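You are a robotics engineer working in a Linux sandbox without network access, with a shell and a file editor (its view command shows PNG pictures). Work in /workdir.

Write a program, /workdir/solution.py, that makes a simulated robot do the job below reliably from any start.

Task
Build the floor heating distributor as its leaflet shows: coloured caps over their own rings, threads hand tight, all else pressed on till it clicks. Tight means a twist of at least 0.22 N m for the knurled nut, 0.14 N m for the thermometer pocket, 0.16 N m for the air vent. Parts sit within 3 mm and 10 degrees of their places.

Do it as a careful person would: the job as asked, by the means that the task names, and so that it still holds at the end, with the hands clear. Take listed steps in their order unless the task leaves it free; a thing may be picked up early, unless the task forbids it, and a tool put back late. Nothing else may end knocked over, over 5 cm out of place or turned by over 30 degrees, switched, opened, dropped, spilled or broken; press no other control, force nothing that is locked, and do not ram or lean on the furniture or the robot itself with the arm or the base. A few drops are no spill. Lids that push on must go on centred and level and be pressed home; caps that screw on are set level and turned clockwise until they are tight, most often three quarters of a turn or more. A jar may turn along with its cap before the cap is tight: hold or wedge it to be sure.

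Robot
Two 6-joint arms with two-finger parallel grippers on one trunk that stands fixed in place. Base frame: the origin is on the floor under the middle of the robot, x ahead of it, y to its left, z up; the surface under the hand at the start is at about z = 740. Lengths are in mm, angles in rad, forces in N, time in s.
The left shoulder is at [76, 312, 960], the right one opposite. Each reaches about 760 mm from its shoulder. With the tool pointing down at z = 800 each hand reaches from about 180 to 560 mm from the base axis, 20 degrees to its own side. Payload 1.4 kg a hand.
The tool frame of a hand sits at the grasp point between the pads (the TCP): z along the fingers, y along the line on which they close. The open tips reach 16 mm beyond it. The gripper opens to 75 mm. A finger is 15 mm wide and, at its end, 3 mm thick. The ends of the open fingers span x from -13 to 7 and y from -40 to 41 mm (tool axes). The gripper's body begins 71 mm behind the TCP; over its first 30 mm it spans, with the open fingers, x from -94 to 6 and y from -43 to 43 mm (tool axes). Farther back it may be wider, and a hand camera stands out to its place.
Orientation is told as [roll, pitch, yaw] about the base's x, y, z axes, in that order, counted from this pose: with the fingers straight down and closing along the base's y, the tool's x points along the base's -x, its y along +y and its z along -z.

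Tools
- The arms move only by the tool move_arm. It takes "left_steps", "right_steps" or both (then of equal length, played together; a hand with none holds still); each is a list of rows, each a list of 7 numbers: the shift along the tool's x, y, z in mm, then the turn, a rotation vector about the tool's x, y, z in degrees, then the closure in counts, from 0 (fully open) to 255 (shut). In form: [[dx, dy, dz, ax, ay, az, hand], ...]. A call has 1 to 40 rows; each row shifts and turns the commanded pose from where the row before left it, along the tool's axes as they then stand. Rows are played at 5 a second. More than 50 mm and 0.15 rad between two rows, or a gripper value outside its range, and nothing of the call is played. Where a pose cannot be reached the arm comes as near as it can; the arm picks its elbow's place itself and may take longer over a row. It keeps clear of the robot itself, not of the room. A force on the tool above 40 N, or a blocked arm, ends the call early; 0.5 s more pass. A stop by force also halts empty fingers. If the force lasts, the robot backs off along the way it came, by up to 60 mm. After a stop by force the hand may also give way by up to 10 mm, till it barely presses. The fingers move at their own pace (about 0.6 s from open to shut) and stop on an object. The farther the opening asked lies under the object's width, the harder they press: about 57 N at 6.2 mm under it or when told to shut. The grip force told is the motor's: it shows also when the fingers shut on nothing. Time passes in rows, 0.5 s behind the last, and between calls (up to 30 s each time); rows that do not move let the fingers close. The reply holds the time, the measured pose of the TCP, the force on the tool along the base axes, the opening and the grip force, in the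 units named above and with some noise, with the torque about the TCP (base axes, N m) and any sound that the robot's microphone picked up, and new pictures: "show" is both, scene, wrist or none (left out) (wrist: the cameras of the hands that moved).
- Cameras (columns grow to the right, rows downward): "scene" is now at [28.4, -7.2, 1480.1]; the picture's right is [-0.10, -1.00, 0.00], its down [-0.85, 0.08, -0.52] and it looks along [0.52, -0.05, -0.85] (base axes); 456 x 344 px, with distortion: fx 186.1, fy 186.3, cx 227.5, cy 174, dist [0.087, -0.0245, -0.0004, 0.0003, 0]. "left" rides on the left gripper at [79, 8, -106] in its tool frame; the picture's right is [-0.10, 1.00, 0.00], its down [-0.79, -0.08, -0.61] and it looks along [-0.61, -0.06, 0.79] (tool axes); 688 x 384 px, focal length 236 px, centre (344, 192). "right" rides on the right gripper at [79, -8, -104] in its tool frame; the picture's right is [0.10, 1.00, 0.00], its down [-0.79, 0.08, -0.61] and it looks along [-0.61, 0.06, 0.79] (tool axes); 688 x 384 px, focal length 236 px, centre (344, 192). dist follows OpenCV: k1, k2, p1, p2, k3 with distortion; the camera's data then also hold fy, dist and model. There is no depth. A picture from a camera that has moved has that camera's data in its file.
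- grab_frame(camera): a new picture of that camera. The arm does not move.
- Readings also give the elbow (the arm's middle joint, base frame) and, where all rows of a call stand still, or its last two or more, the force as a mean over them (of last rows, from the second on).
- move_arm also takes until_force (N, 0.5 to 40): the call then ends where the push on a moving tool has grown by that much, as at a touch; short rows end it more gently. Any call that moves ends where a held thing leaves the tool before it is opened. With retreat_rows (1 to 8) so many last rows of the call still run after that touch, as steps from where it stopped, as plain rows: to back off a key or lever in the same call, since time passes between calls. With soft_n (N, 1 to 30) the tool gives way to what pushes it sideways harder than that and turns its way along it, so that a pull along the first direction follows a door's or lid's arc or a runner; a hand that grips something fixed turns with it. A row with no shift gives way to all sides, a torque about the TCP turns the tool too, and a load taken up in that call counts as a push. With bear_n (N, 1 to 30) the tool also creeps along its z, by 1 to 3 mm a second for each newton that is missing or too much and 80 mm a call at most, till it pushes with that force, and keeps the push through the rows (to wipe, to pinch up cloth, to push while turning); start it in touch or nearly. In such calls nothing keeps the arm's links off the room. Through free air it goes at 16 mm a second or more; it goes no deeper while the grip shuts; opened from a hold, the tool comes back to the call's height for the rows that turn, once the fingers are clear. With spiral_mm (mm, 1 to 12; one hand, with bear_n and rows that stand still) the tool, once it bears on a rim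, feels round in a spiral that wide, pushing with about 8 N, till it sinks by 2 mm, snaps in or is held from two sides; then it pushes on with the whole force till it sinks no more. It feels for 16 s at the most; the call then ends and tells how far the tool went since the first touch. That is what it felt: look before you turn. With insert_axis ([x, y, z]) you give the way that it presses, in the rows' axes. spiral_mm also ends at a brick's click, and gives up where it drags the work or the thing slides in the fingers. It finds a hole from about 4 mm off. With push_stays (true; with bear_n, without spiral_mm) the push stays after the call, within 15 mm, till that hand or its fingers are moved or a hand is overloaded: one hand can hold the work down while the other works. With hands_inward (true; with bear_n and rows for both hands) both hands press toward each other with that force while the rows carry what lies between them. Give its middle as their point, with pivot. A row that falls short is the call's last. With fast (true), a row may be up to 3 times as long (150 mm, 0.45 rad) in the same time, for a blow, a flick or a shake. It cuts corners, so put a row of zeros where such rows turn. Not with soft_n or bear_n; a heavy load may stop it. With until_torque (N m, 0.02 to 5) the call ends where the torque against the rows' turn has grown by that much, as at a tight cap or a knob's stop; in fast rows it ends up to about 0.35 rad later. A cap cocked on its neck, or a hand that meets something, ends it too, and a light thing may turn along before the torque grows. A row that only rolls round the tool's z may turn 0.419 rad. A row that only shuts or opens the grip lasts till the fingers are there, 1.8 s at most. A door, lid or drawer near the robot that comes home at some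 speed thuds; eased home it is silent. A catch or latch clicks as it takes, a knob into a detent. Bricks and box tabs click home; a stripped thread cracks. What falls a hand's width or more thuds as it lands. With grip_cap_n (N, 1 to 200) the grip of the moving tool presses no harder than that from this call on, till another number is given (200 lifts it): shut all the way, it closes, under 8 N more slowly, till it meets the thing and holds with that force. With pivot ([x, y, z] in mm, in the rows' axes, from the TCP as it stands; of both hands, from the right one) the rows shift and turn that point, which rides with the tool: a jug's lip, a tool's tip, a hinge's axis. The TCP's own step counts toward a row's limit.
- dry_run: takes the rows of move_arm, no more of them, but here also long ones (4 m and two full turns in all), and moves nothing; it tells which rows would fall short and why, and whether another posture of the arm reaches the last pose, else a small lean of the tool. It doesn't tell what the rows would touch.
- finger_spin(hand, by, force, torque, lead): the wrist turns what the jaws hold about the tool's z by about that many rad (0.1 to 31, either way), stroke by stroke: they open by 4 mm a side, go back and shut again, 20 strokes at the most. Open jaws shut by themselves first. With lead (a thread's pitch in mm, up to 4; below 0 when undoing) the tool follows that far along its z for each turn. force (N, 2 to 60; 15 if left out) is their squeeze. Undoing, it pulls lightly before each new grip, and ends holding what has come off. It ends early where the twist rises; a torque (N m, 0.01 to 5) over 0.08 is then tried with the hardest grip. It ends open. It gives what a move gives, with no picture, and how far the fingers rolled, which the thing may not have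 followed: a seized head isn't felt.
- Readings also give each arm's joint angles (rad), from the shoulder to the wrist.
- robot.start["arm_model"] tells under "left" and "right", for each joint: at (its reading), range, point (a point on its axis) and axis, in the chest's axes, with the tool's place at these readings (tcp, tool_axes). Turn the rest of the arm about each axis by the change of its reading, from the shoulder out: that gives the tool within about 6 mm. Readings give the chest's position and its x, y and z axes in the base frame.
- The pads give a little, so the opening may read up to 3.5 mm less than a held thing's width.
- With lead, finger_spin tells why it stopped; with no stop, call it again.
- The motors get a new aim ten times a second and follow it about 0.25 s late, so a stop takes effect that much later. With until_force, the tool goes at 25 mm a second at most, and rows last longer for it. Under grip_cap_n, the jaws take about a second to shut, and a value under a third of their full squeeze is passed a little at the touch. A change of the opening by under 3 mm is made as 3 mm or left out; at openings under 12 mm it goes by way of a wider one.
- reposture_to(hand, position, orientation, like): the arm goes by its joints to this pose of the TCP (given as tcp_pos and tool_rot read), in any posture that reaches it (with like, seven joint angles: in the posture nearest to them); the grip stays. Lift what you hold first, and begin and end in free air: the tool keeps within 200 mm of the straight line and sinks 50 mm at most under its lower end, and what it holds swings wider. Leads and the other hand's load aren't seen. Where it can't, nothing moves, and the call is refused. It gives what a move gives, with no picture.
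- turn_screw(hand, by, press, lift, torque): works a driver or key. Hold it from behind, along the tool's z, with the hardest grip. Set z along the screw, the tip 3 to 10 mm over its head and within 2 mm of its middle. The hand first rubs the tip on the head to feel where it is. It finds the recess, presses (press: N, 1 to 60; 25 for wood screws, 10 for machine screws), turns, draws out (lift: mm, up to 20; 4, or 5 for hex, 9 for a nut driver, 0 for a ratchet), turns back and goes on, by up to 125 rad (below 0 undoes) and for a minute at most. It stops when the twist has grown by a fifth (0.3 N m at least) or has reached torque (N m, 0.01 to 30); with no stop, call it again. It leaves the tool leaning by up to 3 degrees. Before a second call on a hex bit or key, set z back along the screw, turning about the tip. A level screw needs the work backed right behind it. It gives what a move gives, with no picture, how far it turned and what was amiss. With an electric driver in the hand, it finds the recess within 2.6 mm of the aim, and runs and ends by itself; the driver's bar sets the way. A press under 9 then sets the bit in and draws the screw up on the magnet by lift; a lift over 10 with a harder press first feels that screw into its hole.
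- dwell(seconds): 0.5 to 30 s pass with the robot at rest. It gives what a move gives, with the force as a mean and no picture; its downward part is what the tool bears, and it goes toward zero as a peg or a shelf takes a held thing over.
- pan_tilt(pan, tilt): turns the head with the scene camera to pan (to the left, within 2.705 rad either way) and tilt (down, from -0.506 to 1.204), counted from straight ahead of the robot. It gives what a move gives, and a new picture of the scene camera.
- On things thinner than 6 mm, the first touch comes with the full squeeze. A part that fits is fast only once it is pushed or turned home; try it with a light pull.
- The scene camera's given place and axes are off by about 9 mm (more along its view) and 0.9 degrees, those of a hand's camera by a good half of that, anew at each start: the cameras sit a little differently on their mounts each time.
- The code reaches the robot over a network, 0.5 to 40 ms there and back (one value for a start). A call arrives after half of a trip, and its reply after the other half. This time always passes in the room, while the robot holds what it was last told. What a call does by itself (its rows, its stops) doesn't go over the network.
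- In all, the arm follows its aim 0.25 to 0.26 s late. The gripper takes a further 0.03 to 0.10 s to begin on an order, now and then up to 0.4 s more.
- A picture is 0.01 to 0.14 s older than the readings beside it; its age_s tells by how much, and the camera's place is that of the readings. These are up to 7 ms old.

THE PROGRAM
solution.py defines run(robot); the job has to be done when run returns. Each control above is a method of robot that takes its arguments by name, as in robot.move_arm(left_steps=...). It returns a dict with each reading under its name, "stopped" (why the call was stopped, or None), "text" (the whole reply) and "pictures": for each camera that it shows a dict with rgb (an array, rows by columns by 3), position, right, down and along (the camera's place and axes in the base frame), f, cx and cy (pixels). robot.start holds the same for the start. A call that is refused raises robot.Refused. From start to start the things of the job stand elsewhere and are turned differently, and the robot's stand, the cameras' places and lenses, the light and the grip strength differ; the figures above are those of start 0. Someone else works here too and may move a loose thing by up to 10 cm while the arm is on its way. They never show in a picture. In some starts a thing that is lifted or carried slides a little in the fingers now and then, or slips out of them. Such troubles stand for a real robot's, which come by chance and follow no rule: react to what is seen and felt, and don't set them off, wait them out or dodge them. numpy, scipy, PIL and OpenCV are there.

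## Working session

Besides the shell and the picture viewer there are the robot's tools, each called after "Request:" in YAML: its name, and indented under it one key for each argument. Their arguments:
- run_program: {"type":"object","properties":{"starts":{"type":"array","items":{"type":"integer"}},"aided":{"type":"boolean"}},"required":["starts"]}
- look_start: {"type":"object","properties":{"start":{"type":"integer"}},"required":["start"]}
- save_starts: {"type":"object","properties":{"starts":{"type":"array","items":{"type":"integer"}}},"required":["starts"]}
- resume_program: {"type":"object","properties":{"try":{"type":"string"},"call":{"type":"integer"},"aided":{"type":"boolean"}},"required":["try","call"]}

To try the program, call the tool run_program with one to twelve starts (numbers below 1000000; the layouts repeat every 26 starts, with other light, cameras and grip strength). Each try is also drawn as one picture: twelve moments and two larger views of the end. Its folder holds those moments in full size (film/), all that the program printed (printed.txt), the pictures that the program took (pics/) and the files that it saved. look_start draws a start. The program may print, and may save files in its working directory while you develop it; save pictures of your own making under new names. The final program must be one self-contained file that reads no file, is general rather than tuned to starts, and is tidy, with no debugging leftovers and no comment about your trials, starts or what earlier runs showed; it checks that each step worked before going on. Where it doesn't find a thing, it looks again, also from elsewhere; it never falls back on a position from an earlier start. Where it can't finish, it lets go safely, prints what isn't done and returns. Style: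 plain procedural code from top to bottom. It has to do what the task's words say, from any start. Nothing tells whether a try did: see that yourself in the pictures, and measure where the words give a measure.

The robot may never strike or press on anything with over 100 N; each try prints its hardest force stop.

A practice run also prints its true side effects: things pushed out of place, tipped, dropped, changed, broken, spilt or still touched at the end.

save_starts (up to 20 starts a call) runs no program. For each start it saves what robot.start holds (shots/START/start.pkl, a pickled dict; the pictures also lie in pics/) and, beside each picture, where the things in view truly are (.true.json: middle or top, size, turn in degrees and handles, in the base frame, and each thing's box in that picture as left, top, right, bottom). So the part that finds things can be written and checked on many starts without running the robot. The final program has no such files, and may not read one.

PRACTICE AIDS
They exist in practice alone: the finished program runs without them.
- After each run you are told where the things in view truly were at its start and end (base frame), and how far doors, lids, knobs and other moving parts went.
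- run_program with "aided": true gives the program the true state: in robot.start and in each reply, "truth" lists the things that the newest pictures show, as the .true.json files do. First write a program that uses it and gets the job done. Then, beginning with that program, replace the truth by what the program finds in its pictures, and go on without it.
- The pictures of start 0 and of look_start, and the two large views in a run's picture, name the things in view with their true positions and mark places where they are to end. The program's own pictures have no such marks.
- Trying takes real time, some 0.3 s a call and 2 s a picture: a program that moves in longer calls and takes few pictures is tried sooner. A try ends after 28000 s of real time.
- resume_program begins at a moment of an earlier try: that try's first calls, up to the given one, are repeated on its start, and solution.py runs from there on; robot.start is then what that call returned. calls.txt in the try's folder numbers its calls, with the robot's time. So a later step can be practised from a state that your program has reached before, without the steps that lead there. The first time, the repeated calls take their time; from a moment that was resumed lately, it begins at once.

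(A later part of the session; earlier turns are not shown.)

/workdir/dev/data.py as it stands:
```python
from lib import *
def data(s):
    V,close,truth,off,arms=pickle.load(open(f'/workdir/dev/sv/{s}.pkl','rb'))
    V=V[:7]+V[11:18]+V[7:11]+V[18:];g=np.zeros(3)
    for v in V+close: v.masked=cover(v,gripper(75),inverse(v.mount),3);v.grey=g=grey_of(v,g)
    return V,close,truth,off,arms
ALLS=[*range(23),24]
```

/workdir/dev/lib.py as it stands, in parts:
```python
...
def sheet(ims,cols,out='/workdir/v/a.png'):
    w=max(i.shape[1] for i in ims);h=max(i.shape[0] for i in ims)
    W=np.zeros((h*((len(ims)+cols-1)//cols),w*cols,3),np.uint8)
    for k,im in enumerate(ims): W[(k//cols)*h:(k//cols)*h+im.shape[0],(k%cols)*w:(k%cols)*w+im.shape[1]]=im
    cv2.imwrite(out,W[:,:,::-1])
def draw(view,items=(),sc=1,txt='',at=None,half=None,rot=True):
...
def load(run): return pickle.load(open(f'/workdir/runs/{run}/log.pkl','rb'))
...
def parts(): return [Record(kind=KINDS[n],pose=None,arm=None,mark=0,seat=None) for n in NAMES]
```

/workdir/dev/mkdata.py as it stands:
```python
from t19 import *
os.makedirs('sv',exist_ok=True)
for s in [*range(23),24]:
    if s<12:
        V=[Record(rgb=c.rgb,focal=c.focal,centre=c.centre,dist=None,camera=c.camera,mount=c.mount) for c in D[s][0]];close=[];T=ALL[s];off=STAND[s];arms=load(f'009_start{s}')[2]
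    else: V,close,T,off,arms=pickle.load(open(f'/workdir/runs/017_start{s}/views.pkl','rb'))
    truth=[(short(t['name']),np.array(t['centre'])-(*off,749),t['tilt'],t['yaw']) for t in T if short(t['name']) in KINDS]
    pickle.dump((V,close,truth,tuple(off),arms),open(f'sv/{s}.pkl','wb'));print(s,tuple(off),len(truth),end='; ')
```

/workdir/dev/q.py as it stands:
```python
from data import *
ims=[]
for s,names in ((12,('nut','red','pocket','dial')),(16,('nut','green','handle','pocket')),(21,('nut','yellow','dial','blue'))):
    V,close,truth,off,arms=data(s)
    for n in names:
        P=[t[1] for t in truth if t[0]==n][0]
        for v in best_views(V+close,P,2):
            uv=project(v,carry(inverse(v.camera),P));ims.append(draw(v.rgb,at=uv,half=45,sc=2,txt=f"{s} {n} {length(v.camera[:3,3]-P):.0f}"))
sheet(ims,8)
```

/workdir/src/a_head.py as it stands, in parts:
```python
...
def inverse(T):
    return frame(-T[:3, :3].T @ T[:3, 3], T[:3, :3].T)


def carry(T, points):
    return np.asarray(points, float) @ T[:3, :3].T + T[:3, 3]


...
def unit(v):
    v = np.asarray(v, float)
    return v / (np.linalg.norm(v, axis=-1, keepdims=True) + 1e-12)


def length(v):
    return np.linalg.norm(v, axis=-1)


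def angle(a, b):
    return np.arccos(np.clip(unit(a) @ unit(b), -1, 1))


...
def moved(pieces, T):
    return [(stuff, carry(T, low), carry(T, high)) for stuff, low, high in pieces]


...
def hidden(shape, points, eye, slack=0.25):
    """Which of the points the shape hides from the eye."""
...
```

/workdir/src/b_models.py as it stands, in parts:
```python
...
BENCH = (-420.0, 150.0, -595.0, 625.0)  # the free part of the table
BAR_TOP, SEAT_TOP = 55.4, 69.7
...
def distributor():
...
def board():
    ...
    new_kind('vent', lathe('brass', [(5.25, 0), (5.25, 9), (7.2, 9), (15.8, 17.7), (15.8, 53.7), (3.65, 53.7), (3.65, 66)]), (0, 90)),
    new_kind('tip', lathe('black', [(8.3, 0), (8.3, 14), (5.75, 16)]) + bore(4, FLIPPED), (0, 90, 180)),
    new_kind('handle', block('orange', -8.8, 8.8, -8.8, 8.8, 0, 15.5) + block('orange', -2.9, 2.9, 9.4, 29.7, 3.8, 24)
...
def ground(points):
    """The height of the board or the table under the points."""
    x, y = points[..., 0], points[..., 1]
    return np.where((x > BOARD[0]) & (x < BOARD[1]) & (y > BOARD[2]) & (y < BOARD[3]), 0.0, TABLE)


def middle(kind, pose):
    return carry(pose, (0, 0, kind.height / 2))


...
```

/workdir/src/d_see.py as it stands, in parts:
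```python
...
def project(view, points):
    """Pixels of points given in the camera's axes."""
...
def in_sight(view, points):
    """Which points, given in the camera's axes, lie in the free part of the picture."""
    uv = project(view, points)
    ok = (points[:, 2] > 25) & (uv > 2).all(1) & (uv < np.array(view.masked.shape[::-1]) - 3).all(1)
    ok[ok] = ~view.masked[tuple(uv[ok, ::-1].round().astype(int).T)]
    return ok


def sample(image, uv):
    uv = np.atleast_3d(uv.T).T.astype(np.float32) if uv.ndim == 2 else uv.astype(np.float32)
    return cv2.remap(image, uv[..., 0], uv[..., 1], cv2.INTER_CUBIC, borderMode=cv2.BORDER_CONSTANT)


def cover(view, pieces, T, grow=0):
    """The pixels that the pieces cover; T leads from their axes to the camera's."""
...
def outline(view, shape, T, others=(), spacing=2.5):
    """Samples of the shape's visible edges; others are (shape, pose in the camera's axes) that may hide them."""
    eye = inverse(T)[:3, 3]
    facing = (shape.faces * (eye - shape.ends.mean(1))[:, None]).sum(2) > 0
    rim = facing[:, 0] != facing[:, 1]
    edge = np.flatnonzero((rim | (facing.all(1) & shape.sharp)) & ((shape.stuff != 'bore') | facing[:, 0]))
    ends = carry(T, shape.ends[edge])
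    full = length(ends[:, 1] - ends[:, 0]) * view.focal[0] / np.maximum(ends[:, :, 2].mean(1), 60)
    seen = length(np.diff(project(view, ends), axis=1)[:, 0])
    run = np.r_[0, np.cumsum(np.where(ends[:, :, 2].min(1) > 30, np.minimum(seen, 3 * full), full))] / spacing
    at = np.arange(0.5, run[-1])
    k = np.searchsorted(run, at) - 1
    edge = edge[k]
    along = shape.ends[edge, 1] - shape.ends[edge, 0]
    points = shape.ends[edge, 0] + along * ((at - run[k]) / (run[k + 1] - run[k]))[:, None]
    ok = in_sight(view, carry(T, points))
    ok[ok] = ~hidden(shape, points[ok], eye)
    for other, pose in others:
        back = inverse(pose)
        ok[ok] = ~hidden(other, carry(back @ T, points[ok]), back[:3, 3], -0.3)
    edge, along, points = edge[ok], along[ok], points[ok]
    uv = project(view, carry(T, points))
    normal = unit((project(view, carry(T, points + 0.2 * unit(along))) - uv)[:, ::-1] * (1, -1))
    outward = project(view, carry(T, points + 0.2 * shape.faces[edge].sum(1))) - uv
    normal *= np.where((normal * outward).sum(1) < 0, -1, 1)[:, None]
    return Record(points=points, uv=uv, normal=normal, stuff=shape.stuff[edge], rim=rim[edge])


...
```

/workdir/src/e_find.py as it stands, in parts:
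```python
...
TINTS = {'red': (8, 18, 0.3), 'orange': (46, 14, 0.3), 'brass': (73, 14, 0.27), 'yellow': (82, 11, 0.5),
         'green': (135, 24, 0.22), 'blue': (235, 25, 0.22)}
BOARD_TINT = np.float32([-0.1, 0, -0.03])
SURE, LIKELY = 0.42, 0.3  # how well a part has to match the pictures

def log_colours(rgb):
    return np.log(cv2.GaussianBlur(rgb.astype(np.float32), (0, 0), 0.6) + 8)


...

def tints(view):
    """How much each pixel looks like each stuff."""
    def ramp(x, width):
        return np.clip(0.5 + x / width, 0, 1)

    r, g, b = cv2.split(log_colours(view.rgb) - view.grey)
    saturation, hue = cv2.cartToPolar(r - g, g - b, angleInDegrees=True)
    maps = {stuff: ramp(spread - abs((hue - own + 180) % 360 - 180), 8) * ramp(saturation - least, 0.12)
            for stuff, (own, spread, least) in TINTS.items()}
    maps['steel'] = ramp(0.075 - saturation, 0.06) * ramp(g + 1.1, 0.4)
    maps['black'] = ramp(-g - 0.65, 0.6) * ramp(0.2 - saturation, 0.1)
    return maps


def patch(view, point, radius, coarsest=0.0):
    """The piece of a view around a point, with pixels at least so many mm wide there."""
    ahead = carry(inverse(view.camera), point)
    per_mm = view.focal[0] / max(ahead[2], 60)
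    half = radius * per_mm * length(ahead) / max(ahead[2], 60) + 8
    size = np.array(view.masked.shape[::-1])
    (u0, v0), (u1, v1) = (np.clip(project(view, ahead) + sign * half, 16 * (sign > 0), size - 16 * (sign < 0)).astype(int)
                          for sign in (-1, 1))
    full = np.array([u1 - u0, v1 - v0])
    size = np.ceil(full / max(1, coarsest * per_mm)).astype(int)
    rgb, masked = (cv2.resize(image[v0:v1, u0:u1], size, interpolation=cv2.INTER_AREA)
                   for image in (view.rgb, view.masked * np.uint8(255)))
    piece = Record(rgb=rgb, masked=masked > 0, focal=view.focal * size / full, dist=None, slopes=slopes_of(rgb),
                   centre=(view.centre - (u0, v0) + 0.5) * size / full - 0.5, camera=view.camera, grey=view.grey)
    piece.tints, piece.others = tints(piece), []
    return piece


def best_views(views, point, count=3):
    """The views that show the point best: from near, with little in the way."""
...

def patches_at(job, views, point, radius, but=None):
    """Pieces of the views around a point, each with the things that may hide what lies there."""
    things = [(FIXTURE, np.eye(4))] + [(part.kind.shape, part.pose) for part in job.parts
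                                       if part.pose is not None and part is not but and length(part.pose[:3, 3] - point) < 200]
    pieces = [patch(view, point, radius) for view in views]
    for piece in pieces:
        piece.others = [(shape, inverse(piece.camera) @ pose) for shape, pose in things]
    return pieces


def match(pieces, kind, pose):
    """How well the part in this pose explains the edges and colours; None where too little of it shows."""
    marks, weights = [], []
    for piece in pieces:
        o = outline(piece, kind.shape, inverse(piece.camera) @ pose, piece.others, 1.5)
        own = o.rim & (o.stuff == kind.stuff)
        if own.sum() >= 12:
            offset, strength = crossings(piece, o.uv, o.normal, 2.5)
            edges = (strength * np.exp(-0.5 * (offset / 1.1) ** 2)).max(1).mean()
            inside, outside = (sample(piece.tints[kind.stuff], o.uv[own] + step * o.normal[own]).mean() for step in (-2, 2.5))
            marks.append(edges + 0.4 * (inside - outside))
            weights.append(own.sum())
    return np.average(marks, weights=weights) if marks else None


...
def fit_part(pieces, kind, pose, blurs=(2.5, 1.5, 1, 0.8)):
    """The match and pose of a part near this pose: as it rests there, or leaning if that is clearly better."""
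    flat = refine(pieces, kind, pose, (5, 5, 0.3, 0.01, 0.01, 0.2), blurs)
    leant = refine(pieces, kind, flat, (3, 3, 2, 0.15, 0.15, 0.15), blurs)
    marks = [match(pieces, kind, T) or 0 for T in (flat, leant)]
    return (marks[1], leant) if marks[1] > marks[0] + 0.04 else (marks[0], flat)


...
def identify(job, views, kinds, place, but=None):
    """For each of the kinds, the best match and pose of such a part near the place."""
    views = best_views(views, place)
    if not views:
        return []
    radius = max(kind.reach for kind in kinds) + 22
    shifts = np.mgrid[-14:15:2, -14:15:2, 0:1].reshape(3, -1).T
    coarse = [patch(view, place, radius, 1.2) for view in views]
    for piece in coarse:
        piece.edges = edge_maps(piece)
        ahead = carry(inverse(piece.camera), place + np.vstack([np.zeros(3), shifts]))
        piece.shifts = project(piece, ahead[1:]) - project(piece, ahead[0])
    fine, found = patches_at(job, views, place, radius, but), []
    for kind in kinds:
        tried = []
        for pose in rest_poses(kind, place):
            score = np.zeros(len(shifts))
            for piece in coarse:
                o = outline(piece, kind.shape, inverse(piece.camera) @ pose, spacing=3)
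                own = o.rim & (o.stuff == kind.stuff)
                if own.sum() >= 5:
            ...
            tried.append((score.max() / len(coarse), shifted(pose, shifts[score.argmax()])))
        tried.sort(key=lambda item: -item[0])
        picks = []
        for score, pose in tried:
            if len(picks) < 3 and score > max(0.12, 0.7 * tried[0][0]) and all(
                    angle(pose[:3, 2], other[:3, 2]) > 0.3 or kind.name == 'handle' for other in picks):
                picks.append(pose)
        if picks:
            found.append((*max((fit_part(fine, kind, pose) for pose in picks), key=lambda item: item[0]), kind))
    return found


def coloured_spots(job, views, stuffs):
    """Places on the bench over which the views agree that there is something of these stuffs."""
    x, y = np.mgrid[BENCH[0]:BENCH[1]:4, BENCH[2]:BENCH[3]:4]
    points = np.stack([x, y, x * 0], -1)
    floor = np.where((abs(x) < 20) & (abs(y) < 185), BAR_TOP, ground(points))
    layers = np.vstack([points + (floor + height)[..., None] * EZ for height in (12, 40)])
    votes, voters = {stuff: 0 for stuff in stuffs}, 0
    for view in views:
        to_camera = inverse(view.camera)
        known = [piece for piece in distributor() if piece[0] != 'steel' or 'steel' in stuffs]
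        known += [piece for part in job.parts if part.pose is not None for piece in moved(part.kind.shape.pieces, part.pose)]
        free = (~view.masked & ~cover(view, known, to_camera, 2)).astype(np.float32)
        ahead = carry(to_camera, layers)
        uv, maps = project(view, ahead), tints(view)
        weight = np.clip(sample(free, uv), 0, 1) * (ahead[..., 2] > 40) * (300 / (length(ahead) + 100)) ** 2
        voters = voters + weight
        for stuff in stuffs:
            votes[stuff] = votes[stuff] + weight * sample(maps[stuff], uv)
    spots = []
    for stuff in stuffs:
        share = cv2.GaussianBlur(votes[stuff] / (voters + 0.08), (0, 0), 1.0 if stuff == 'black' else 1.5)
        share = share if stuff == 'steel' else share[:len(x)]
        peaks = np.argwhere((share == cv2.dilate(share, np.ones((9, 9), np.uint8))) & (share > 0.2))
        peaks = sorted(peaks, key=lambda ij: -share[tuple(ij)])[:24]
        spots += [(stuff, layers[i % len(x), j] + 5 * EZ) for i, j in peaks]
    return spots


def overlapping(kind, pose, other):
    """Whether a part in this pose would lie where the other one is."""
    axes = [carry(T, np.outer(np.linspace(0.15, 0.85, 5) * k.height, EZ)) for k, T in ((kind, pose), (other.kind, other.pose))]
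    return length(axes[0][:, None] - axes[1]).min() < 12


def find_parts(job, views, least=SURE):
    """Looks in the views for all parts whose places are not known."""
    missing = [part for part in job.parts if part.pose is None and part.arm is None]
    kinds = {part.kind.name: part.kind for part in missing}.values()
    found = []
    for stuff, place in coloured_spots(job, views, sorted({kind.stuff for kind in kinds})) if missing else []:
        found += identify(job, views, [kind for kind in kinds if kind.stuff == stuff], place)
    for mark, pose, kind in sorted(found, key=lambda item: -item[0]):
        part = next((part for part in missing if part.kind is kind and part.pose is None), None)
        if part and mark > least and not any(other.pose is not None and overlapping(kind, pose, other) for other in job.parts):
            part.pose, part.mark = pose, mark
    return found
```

View /workdir/v/a.png

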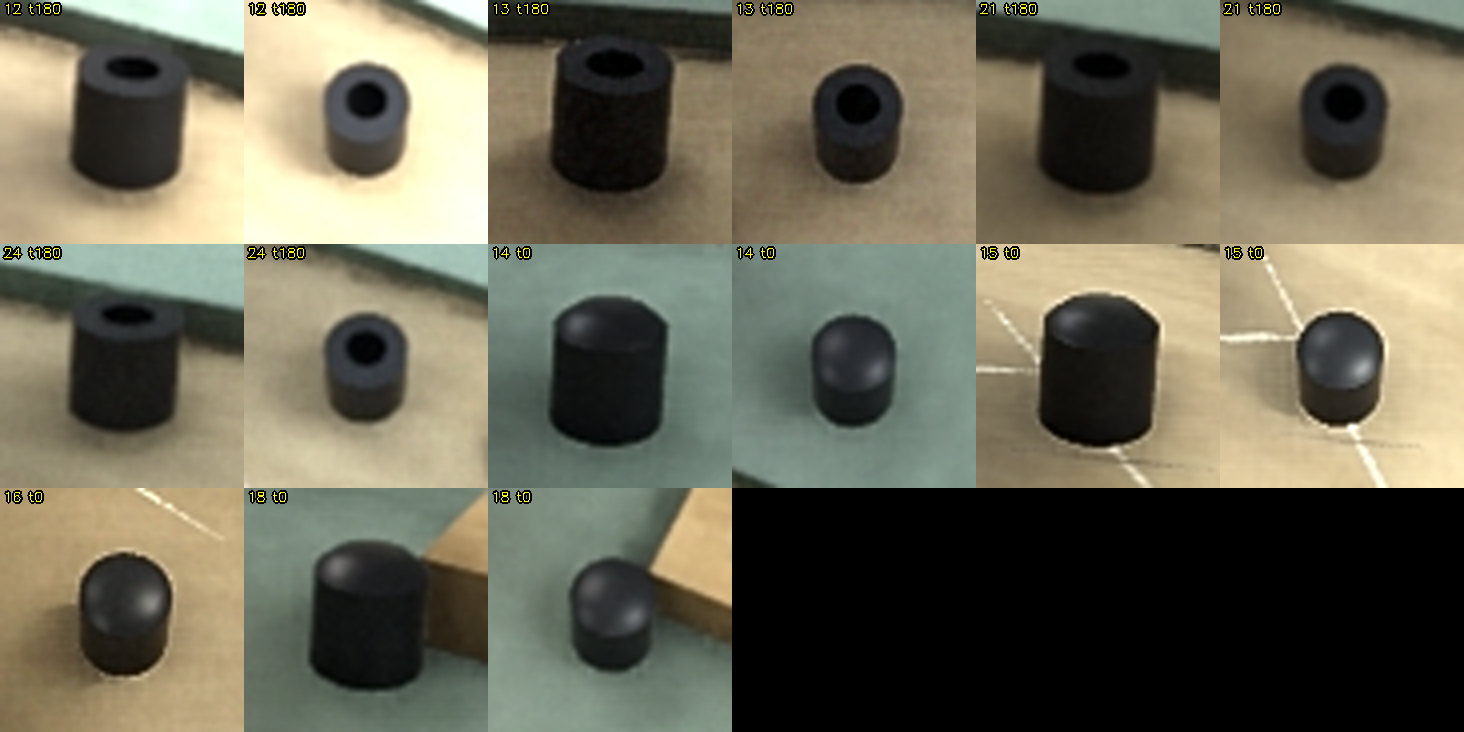

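```bash
cd /workdir/dev; python3 - <<'E'
import pickle
V,close,T,off,arms=pickle.load(open(f'/workdir/runs/017_start21/views.pkl','rb'))
print([t for t in T if 'tilt' not in t])
E
sed -i "s/t\['tilt'\],t\['yaw'\]/t.get('tilt',0),t['yaw']/; s/;print(s,tuple(off),len(truth),end='; ')//" mkdata.py; sed -i 's/for v in V+close: v.masked=cover/for v in V+close: v.masked=np.zeros((384,688),bool);v.masked=cover/' data.py; python3 mkdata.py && python3 q.py
```

```text
[{'name': 'yellow t-shirt', 'centre': [391.0, 768.0, 772.0], 'corners': [[435.0, 867.0, 742.0], [291.0, 697.0, 743.0], [340.0, 667.0, 744.0], [508.0, 815.0, 748.0]], 'top_z': 851.0, 'own_corners': [[395.0, 689.0, 741.0], [387.0, 761.0, 741.0], [489.0, 817.0, 741.0], [314.0, 713.0, 741.0]], 'lies_open': 0.2, 'neck': [413.0, 852.0, 745.0]}]Traceback (most recent call last):
  File "/workdir/dev/mkdata.py", line 7, in <module>
    truth=[(short(t['name']),np.array(t['centre'])-(*off,749),t.get('tilt',0),t['yaw']) for t in T if short(t['name']) in KINDS]
                                                                              ~^^^^^^^
KeyError: 'yaw'
```

```bash
cd /workdir/dev; sed -i "s/if short(t\['name'\]) in KINDS\]/if short(t['name']) in KINDS and 'tilt' in t]/" mkdata.py; python3 mkdata.py && python3 q.py
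```

```text
(no output)
```

View /workdir/v/a.png

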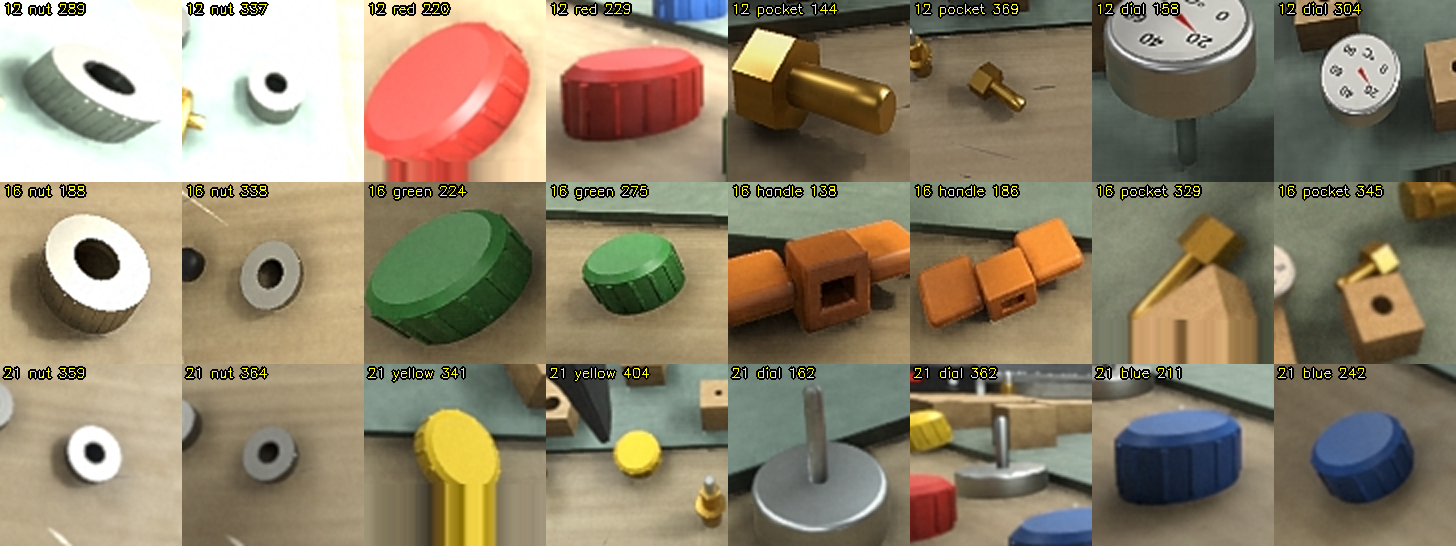

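```bash
cd /workdir/src; python3 - <<'E'
import re
s=open('e_find.py').read()
s=s.replace('''    piece.tints, piece.others = tints(piece), []
''','''    piece.tints, piece.others, piece.light = tints(piece), [], log_colours(rgb).max(2)
''')
s=s.replace('''def match(pieces, kind, pose):''','''def bores_shown(piece, kind, T):
    """How well the bores that face the camera show as dark holes: from -1 to 1, and 0 if none faces it."""
    for stuff, low, high in kind.shape.pieces:
        low, high = carry(T, low), carry(T, high)
        centre = high.mean(0)
        if stuff == 'bore' and angle(high[0] - low[0], -centre) < 72 * DEG and in_sight(piece, centre[None])[0]:
            if not any(hidden(other, carry(inverse(at), [centre]), inverse(at)[:3, 3], -0.3)[0] for other, at in piece.others):
                hole, rim = (np.median(sample(piece.light, project(piece, high + step * unit(high - centre))))
                             for step in (-2.2, 2.2))
                return np.clip((rim - hole - 0.25) / 0.25, -1, 1)
    return 0


def match(pieces, kind, pose):''')
s=s.replace('''        o = outline(piece, kind.shape, inverse(piece.camera) @ pose, piece.others, 1.5)
        own''','''        T = inverse(piece.camera) @ pose
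        o = outline(piece, kind.shape, T, piece.others, 1.5)
        own''')
s=s.replace('''            edges = (strength * np.exp(-0.5 * (offset / 1.1) ** 2)).max(1).mean()''','''            edges = np.average((strength * np.exp(-0.5 * (offset / 1.1) ** 2)).max(1), weights=0.3 + o.rim)''')
s=s.replace("marks.append(edges + 0.4 * (inside - outside))","marks.append(edges + 0.4 * (inside - outside) + 0.12 * bores_shown(piece, kind, T))")
a=s.index('def coloured_spots');b=s.index('def overlapping')
s=s[:a]+'''def coloured_spots(job, views, stuffs):
    """For each stuff, the places on the bench over which the views agree that there is some of it, the surest first."""
    x, y = np.mgrid[BENCH[0]:BENCH[1]:4, BENCH[2]:BENCH[3]:4]
    points = np.stack([x, y, x * 0], -1)
    floor = np.where((abs(x) < 20) & (abs(y) < 185), BAR_TOP, ground(points))
    layers = np.vstack([points + (floor + height)[..., None] * EZ for height in (12, 40)[:1 + ('steel' in stuffs)]])
    votes, voters = {stuff: 0 for stuff in stuffs}, 0
    known = distributor() + [piece for piece in board() if piece[0] == 'bore']
    known += [piece for part in job.parts if part.pose is not None for piece in moved(part.kind.shape.pieces, part.pose)]
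    for view in views:
        to_camera = inverse(view.camera)
        free = (~view.masked & ~cover(view, known, to_camera, 2)).astype(np.float32)
        ahead = carry(to_camera, layers).astype(np.float32)
        uv, maps = project(view, ahead), tints(view, stuffs)
        weight = np.clip(sample(free, uv), 0, 1) * (ahead[..., 2] > 40) * (300 / (length(ahead) + 100)) ** 2
        voters = voters + weight
        for stuff in stuffs:
            votes[stuff] = votes[stuff] + weight * sample(maps[stuff], uv)
    spots = {}
    for stuff in stuffs:
        share = cv2.GaussianBlur(votes[stuff] / (voters + 0.08), (0, 0), 1.0 if stuff == 'black' else 1.5)
        share = share if stuff == 'steel' else share[:len(x)]
        peaks = np.argwhere((share == cv2.dilate(share, np.ones((9, 9), np.uint8))) & (share > 0.15))
        spots[stuff] = [layers[i, j] + 5 * EZ for i, j in sorted(peaks, key=lambda ij: -share[tuple(ij)])[:20]]
    return spots


'''+s[b:]
a=s.index('def find_parts')
s=s[:a]+'''def take_found(job, found, least):
    """Gives the best of the found poses to parts whose places are not known."""
    for mark, pose, kind in sorted(found, key=lambda item: -item[0]):
        part = next((part for part in missing(job) if part.kind is kind), None)
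        if part and mark > least and not any(other.pose is not None and overlapping(kind, pose, other) for other in job.parts):
            part.pose, part.mark = pose, mark


def missing(job):
    return [part for part in job.parts if part.pose is None and part.arm is None]


def find_parts(job, views):
    """Looks in the views for all parts whose places are not known; for the dark one last, as holes look like it."""
    for group in ((*TINTS, 'steel'), ('black',)):
        stuffs = [stuff for stuff in group if any(part.kind.stuff == stuff for part in missing(job))]
        found = []
        for stuff, places in coloured_spots(job, views, stuffs).items() if stuffs else ():
            for place in places:
                kinds = {part.kind.name: part.kind for part in missing(job) if part.kind.stuff == stuff}
                if kinds and not any(part.pose is not None and length((middle(part.kind, part.pose) - place)[:2])
                                     < 0.7 * part.kind.reach for part in job.parts):
                    found += identify(job, views, list(kinds.values()), place)
                    take_found(job, found, SURE)
        take_found(job, found, LIKELY)
        job.found += found
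'''
s=s.replace("SURE, LIKELY = 0.42, 0.3","SURE, LIKELY = 0.72, 0.42")
s=s.replace('''def tints(view):''','''def tints(view, stuffs):''')
s=s.replace('''            for stuff, (own, spread, least) in TINTS.items()}''','''            for stuff, (own, spread, least) in TINTS.items() if stuff in stuffs}''')
s=s.replace("def patch(view, point, radius, coarsest=0.0):","def patch(view, point, radius, stuff, coarsest=0.0):")
s=s.replace("piece.tints, piece.others, piece.light = tints(piece), [], log_colours(rgb).max(2)","piece.tint, piece.others, piece.light = tints(piece, [stuff])[stuff], [], log_colours(rgb).max(2)")
s=s.replace("piece.tints[kind.stuff]","piece.tint")
s=s.replace("def patches_at(job, views, point, radius, but=None):","def patches_at(job, views, point, radius, stuff, but=None):").replace("pieces = [patch(view, point, radius) for view in views]","pieces = [patch(view, point, radius, stuff) for view in views]")
s=s.replace("coarse = [patch(view, place, radius, 1.2) for view in views]","coarse = [patch(view, place, radius, kinds[0].stuff, 1.2) for view in views]").replace("patches_at(job, views, place, radius, but), []","patches_at(job, views, place, radius, kinds[0].stuff, but), []")
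open('e_find.py','w').write(s)
s=open('b_models.py').read()
s=s.replace("[(8.3, 0), (8.3, 14), (5.75, 16)]","[(8.3, 0), (8.3, 14.2), (4.5, 16.2)]")
open('b_models.py','w').write(s)
E
cd ../dev; cat > t25.py <<'E'
from data import *
for s in map(int,sys.argv[1:]):
    V,close,truth,off,arms=data(s)
    job=Record(parts=parts(),found=[]);t0=time.process_time();find_parts(job,V);dt=time.process_time()-t0;line=''
    for p in job.parts:
        if p.pose is None: line+=f' [{p.kind.name} MISSING]';continue
        c=middle(p.kind,p.pose);e=[(length(P-c),abs(angle(EZ,p.pose[:3,2])/DEG-t),t) for n,P,t,y in truth if n==p.kind.name]
        d,a,t=min(e) if e else (0,0,0);line+=f' {p.kind.name[:2]}{p.mark*100:.0f}'+(f'<{d:.0f}mm,{angle(EZ,p.pose[:3,2])/DEG:.0f}/{t}>' if d>3 or a>7 else '')
    wrong=sorted([(m,k.name) for m,P,k in job.found if not any(p.kind is k and p.pose is not None and length(middle(k,p.pose)-middle(k,P))<12 for p in job.parts)])[::-1]
    print(s,f'{dt:.0f}s n{len(job.found)}',line,'|',' '.join(f'{n[:2]}{m*100:.0f}' for m,n in wrong[:2]),flush=True)
    pickle.dump([(p.kind.name,p.pose) for p in job.parts],open(f'sv/found{s}.pkl','wb'))
E
export OMP_NUM_THREADS=1 OPENBLAS_NUM_THREADS=1; (python3 t25.py 0 1 2 3 4 5 6 7 8 9 10 11 > o1 &  python3 t25.py 12 13 14 15 16 17 18 19 20 21 22 24 > o2; wait); cat o1 o2
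```

```text
0 24s n85  in70 in68 in67 in64 nu84 nu81 nu92 nu85 re93 ye92 gr88 bl92 po74 ve66 di63 ti69<1mm,90/0> ha59 | in53 ha50
1 23s n79  in62 in61 in59<5mm,2/0> in59 nu95 nu91 nu84 nu94 re92 ye82 gr89 bl94 po54<5mm,84/90> ve78 di70 ti88 ha63 | ha56 ha50
2 24s n86  in70<6mm,1/0> in64 in62 in56 nu97 nu89 nu77 nu77 re91 ye91 gr89 bl90 po60 ve66 di70 ti91 ha70 | ha48 ve45
3 19s n73  in70 in62 in60 in60 nu90 nu92 nu85 nu56<7mm,151/19> re90 ye93 gr82 bl92 po67<5mm,75/75> ve60 di68 ti82 ha72 | nu52 nu48
4 22s n88  in66 in61 in59 in54 nu97 nu95 nu82<4mm,0/0> nu68 re90 ye93 gr90 bl89 po74<493mm,69/90> ve69 di56 ti84 ha67 | in73 po72
5 24s n91  in63 in62 in62 in57 nu89 nu85 nu86 nu66 re92 ye90 gr84 bl90 po69 ve67 di61 ti83 ha65 | ha51 ha49
6 25s n94  in67 in65 in65 in62 nu89 nu94 nu92 nu69<739mm,97/0> re85 ye87 gr88 bl92 po68 ve71 di60 ti87 ha69 | nu66 po61
7 16s n58  in63 in59 in59 in58 nu94 nu86 nu92 nu81 re93 ye92<6mm,23/22> gr91 bl87 po70 ve77 di69 ti81 ha74 | po43 in38
8 23s n85  in65 in61 in60 in60 nu91 nu90 nu86 nu86 re86 ye90 gr82 bl91 po65 ve71 di59 ti73 ha64 | ha59 ha56
9 20s n79  in69 in66 in66 in60<3mm,78/81> nu74 nu92 nu93 nu96 re89 ye94 gr93 bl94 po70 ve81 di70 ti86 ha67 | di49 ha45
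10 17s n71  in65 in61 in60 in60 nu88 nu95 nu101 nu106 re89 ye93 gr86 bl91 po62 ve61 di56 ti80<0mm,90/0> ha75 | ve55 in54
11 19s n80  in63 in62 in58 in51 nu92 nu93 nu76 nu79 re89 ye88 gr87 bl90 po73 ve63 di54 ti76 ha70 | ve50 ha43
12 24s n71  in67<7mm,1/0> in63 in62 in61 nu72 nu48<4mm,13/0> [nut MISSING] [nut MISSING] re88 ye87 gr87 bl81 po73 ve67 di68 ti92 ha50 | ve59 po39
13 24s n78  in61 in60 in57 in56 nu96 nu77 nu86 nu89 re86 ye91 gr78 bl84 po59<4mm,93/90> ve69<7mm,89/90> di61<9mm,28/0> ti94 ha65 | ve58 ha57
14 24s n81  in62 in59<6mm,2/0> in58 in53<7mm,2/0> nu93 nu91 nu90 nu85 re90 ye90 gr89 bl90 po50 ve68 di68 ti77 ha67 | ha47 ha44
15 22s n88  in72 in68 in66<7mm,1/0> in64<8mm,2/0> nu85 nu99 nu93 nu86 re94 ye84 gr90 bl87 po75<540mm,72/90> ve61 di61 ti87 ha56 | po70 ha44
16 20s n81  in55<6mm,2/0> in55 in54 in53 nu81 nu76 nu68 nu63<6mm,31/30> re90 ye88 gr90 bl85 po72 ve63 di47 ti76 ha68 | ha51 ha51
17 20s n78  in65 in64 in64 in64 nu86 nu98 nu83 nu88 re93 ye86 gr89 bl92 po69 ve76 di61 ti82 ha56 | ha54 po44
18 26s n96  in69<6mm,1/0> in65 in64 in63 nu86 nu91 nu82 nu90 re91 ye94 gr89 bl86 po65 ve63 di52 ti64<0mm,180/0> ha67 | ti46 in46
19 25s n91  in83<380mm,78/0> in59 in58 in56 nu92 nu92 nu83 nu70 re77 ye90 gr78 bl90 po62 ve61 di61 ti81 ha52 | in54 ha50
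20 21s n82  in68 in68 in68 in60 nu84 nu98 nu85 nu75 re91 ye91 gr92 bl84 po70 ve62 di64 ti73 ha58 | di62 ha56
21 20s n85  in70<6mm,2/0> in69 in67 in66 nu95 nu91 nu90 nu70 re94 ye93 gr86 bl92 po64<4mm,89/90> ve72 di63 ti95 ha65 | po58 ha53
22 20s n74  in56 in55 in46 [insert MISSING] nu84 nu89 nu83 nu86 re89 ye89 gr81 bl91 po66 ve64 di63 ti72<0mm,90/0> ha66 | ha43 ha38
24 23s n92  in68 in66 in65 in59 nu92 nu96 nu86 nu86 re90 ye84 gr91 bl88 po66 ve71 di67 ti103 ha57<1mm,97/90> | po59 ha52
```

```bash
cd /workdir/dev; cat > q.py <<'E'
from data import *
ims=[]
for s in (4,6,15,19,12,22,13,2):
    V,close,truth,off,arms=data(s);F=pickle.load(open(f'sv/found{s}.pkl','rb'));show=[]
    for n,P in F:
        if P is None: continue
        c=middle(KINDS[n],P);e=[length(t[1]-c) for t in truth if t[0]==n]
        if e and min(e)>5.5: show.append((n,c,P))
    for n,c,t,y in truth:
        if not any(m==n and P is not None and length(middle(KINDS[n],P)-c)<12 for m,P in F) and s in(12,22): show.append((n,c,None))
    for n,c,P in show:
        print(s,n,c.round(),P is None,[(t[1]-c).round() for t in truth if t[0]==n and length(t[1]-c)<12])
        for v in best_views(V,c,3):
            uv=project(v,carry(inverse(v.camera),c));it=[] if P is None else [(outline(v,KINDS[n].shape,inverse(v.camera)@P,spacing=2).uv,(255,0,255))]
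            ims.append(draw(v.rgb,it,at=uv,half=36,sc=2,txt=f"{s} {n} {length(v.camera[:3,3]-c):.0f}"))
sheet(ims,9)
E
python3 q.py
```

```text
4 pocket [  34. -166.   11.] False []
6 nut [-109.  429.   18.] False []
15 insert [-116.  509.   26.] False [array([ 4.,  3., -5.])]
15 insert [-30. 425.  35.] False [array([ 5.,  2., -5.])]
15 pocket [  35. -164.   11.] False []
19 insert [  22. -173.   13.] False []
12 insert [-83. 518.  26.] False [array([ 4.,  3., -5.])]
12 nut [ -91. -380.    9.] True [array([0., 0., 0.])]
12 nut [-167. -422.    5.] True [array([0., 0., 0.])]
22 insert [-101.  210.   30.] True [array([0., 0., 0.])]
13 vent [ -44. -380.   16.] False [array([-6.,  2.,  0.])]
13 dial [-174.  299.   12.] False [array([-5.,  7.,  1.])]
2 insert [ 14. 429.  34.] False [array([ 4.,  1., -4.])]
```

View /workdir/v/a.png

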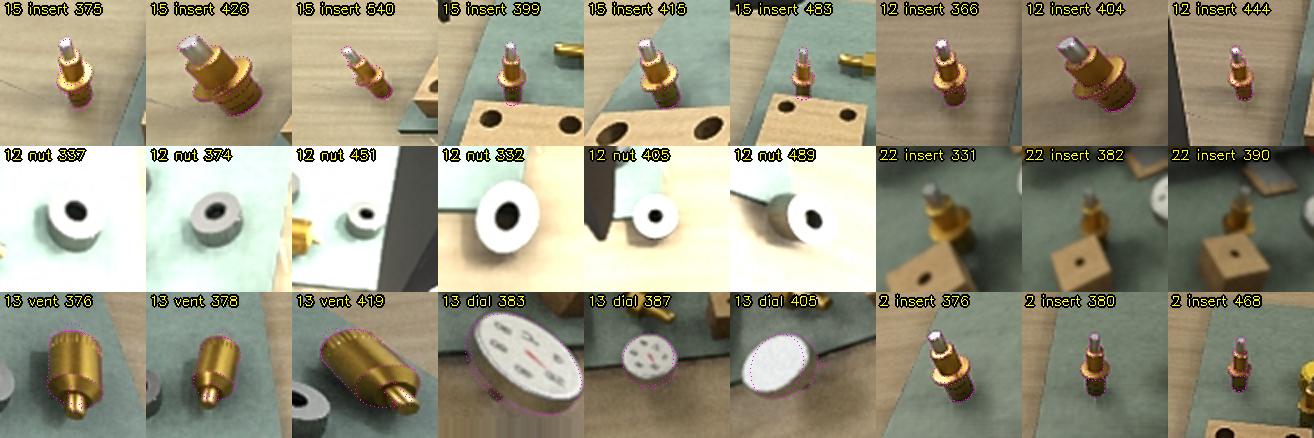

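```bash
cd /workdir/src; python3 - <<'E'
s=open('d_see.py').read()
s=s.replace('''    ok = in_sight(view, carry(T, points))
    ok[ok] = ~hidden(shape, points[ok], eye)
    for other, pose in others:''','''    ok = ~hidden(shape, points, eye)
    whole = max(ok.sum(), 1)
    ok &= in_sight(view, carry(T, points))
    for other, pose in others:''')
s=s.replace("stuff=shape.stuff[edge], rim=rim[edge])","stuff=shape.stuff[edge], rim=rim[edge], shown=ok.sum() / whole)")
open('d_see.py','w').write(s)
s=open('e_find.py').read()
s=s.replace("    marks, weights = [], []\n","    marks, weights, shown = [], [], 0\n")
s=s.replace('''            weights.append(own.sum())
    return np.average(marks, weights=weights) if marks else None''','''            weights.append(own.sum())
            shown += o.shown
    return np.average(marks, weights=weights) * min(1, shown / 0.45) if marks else 0.0''')
s=s.replace("explains the edges and colours; None where too little of it shows.","explains the edges and colours.")
s=s.replace('''    marks = [match(pieces, kind, T) or 0 for T in (flat, leant)]
    return (marks[1], leant) if marks[1] > marks[0] + 0.04 else (marks[0], flat)''','''    marks, lean = [match(pieces, kind, T) for T in (flat, leant)], angle(flat[:3, 2], leant[:3, 2])
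    gain = marks[1] - marks[0] - 0.03 - 0.1 * lean
    return (marks[0] + gain, leant) if gain > 0 and lean > 5 * DEG else (marks[0], flat)''')
s=s.replace('''            found.append((*max((fit_part(fine, kind, pose) for pose in picks), key=lambda item: item[0]), kind))''','''            fits = [fit_part(fine, kind, pose) for pose in picks]
            mark, pose = max(fits, key=lambda fit: fit[0] + 0.05 * (kind.height < 24 and fit[1][2, 2] > 0.8))
            if not hidden(FIXTURE, carry(pose, [0.8 * kind.height * EZ]), 2000 * EZ)[0]:
                found.append((mark, pose, kind))''')
s=s.replace('''        weight = np.clip(sample(free, uv), 0, 1) * (ahead[..., 2] > 40) * (300 / (length(ahead) + 100)) ** 2
''','''        weight = np.clip(sample(free, uv), 0, 1) * (ahead[..., 2] > 40) * (300 / (length(ahead) + 100)) ** 2
        weight *= 0.15 if view.grey[1] > np.log(235) else 1  # glare
''')
s=s.replace('''    for group in ((*TINTS, 'steel'), ('black',)):
        stuffs = [stuff for stuff in group if any(part.kind.stuff == stuff for part in missing(job))]
        found = []
        for stuff, places in coloured_spots(job, views, stuffs).items() if stuffs else ():
            for place in places:''','''    for cues in ({stuff: stuff for stuff in (*TINTS, 'steel')}, {'steel': 'black'}, {'black': 'black'}):
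        cues = {stuff: cue for stuff, cue in cues.items() if any(part.kind.stuff == stuff for part in missing(job))}
        spots, found = coloured_spots(job, views, list(cues.values())) if cues else {}, []
        for stuff, cue in cues.items():
            for place in spots[cue]:''')
s=s.replace("are not known; for the dark one last, as holes look like it.","are not known: by their colours, a nut also by its dark hole.")
s=s.replace('''        share = share if stuff == 'steel' else share[:len(x)]
''','''        share = (share * ((layers[..., 0] < 20) | (abs(layers[..., 1]) > 230)))[:len(layers if stuff == 'steel' else x)]
''')
open('e_find.py','w').write(s)
E
cd ../dev; sed -i 's/if d>3 or a>7/if d>4 or a>7/' t25.py; sed -i "s/line+=f' {p.kind.name\[:2\]}{p.mark\*100:.0f}'+(/line+=(f' {p.kind.name[:2]}{p.mark*100:.0f}' if p.mark<.55 or d>4 or a>7 else '')+(/" t25.py; export OMP_NUM_THREADS=1 OPENBLAS_NUM_THREADS=1; (python3 t25.py 0 1 2 3 4 5 6 7 8 9 10 11 > o1 &  python3 t25.py 12 13 14 15 16 17 18 19 20 21 22 24 > o2; wait); cat o1 o2
```

```text
0 23s n85  | ha46 po39
1 21s n70  in55 po54 | ha50 ha45
2 23s n77  | ve44 po43
3 20s n72  nu53<3mm,90/19> po67<5mm,75/75> | po44 nu43
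4 23s n86  in54 | di39 ve38
5 27s n87  | ha46 ha44
6 23s n81  di55 | po36 ha34
7 17s n54  | po39 in38
8 24s n77  | ha53 ha51
9 22s n83  | di44 po43
10 24s n77  po48 | ha55 ha50
11 22s n82  in51 di54 | ve45 ha40
12 25s n81  nu53 [nut MISSING] ha50 | ve63 di43
13 22s n70  po53<4mm,93/90> ve69<7mm,89/90> | ve53 ha51
14 24s n71  in53 in48 po45 | ha41 di40
15 21s n74  | po41 po37
16 25s n86  in54 in53 in49 nu59<6mm,31/30> di47 | ha46 ha46
17 22s n71  | ha49 di45
18 24s n84  po53 di52 ti64<0mm,180/0> | in44 ti44
19 26s n85  in46 ha50 | ha44 ha41
20 21s n77  | di55 ha51
21 22s n75  po46 | ve41 in40
22 25s n81  in55 in46 [insert MISSING] | ha39 in36
24 22s n79  | ha52 in37
```

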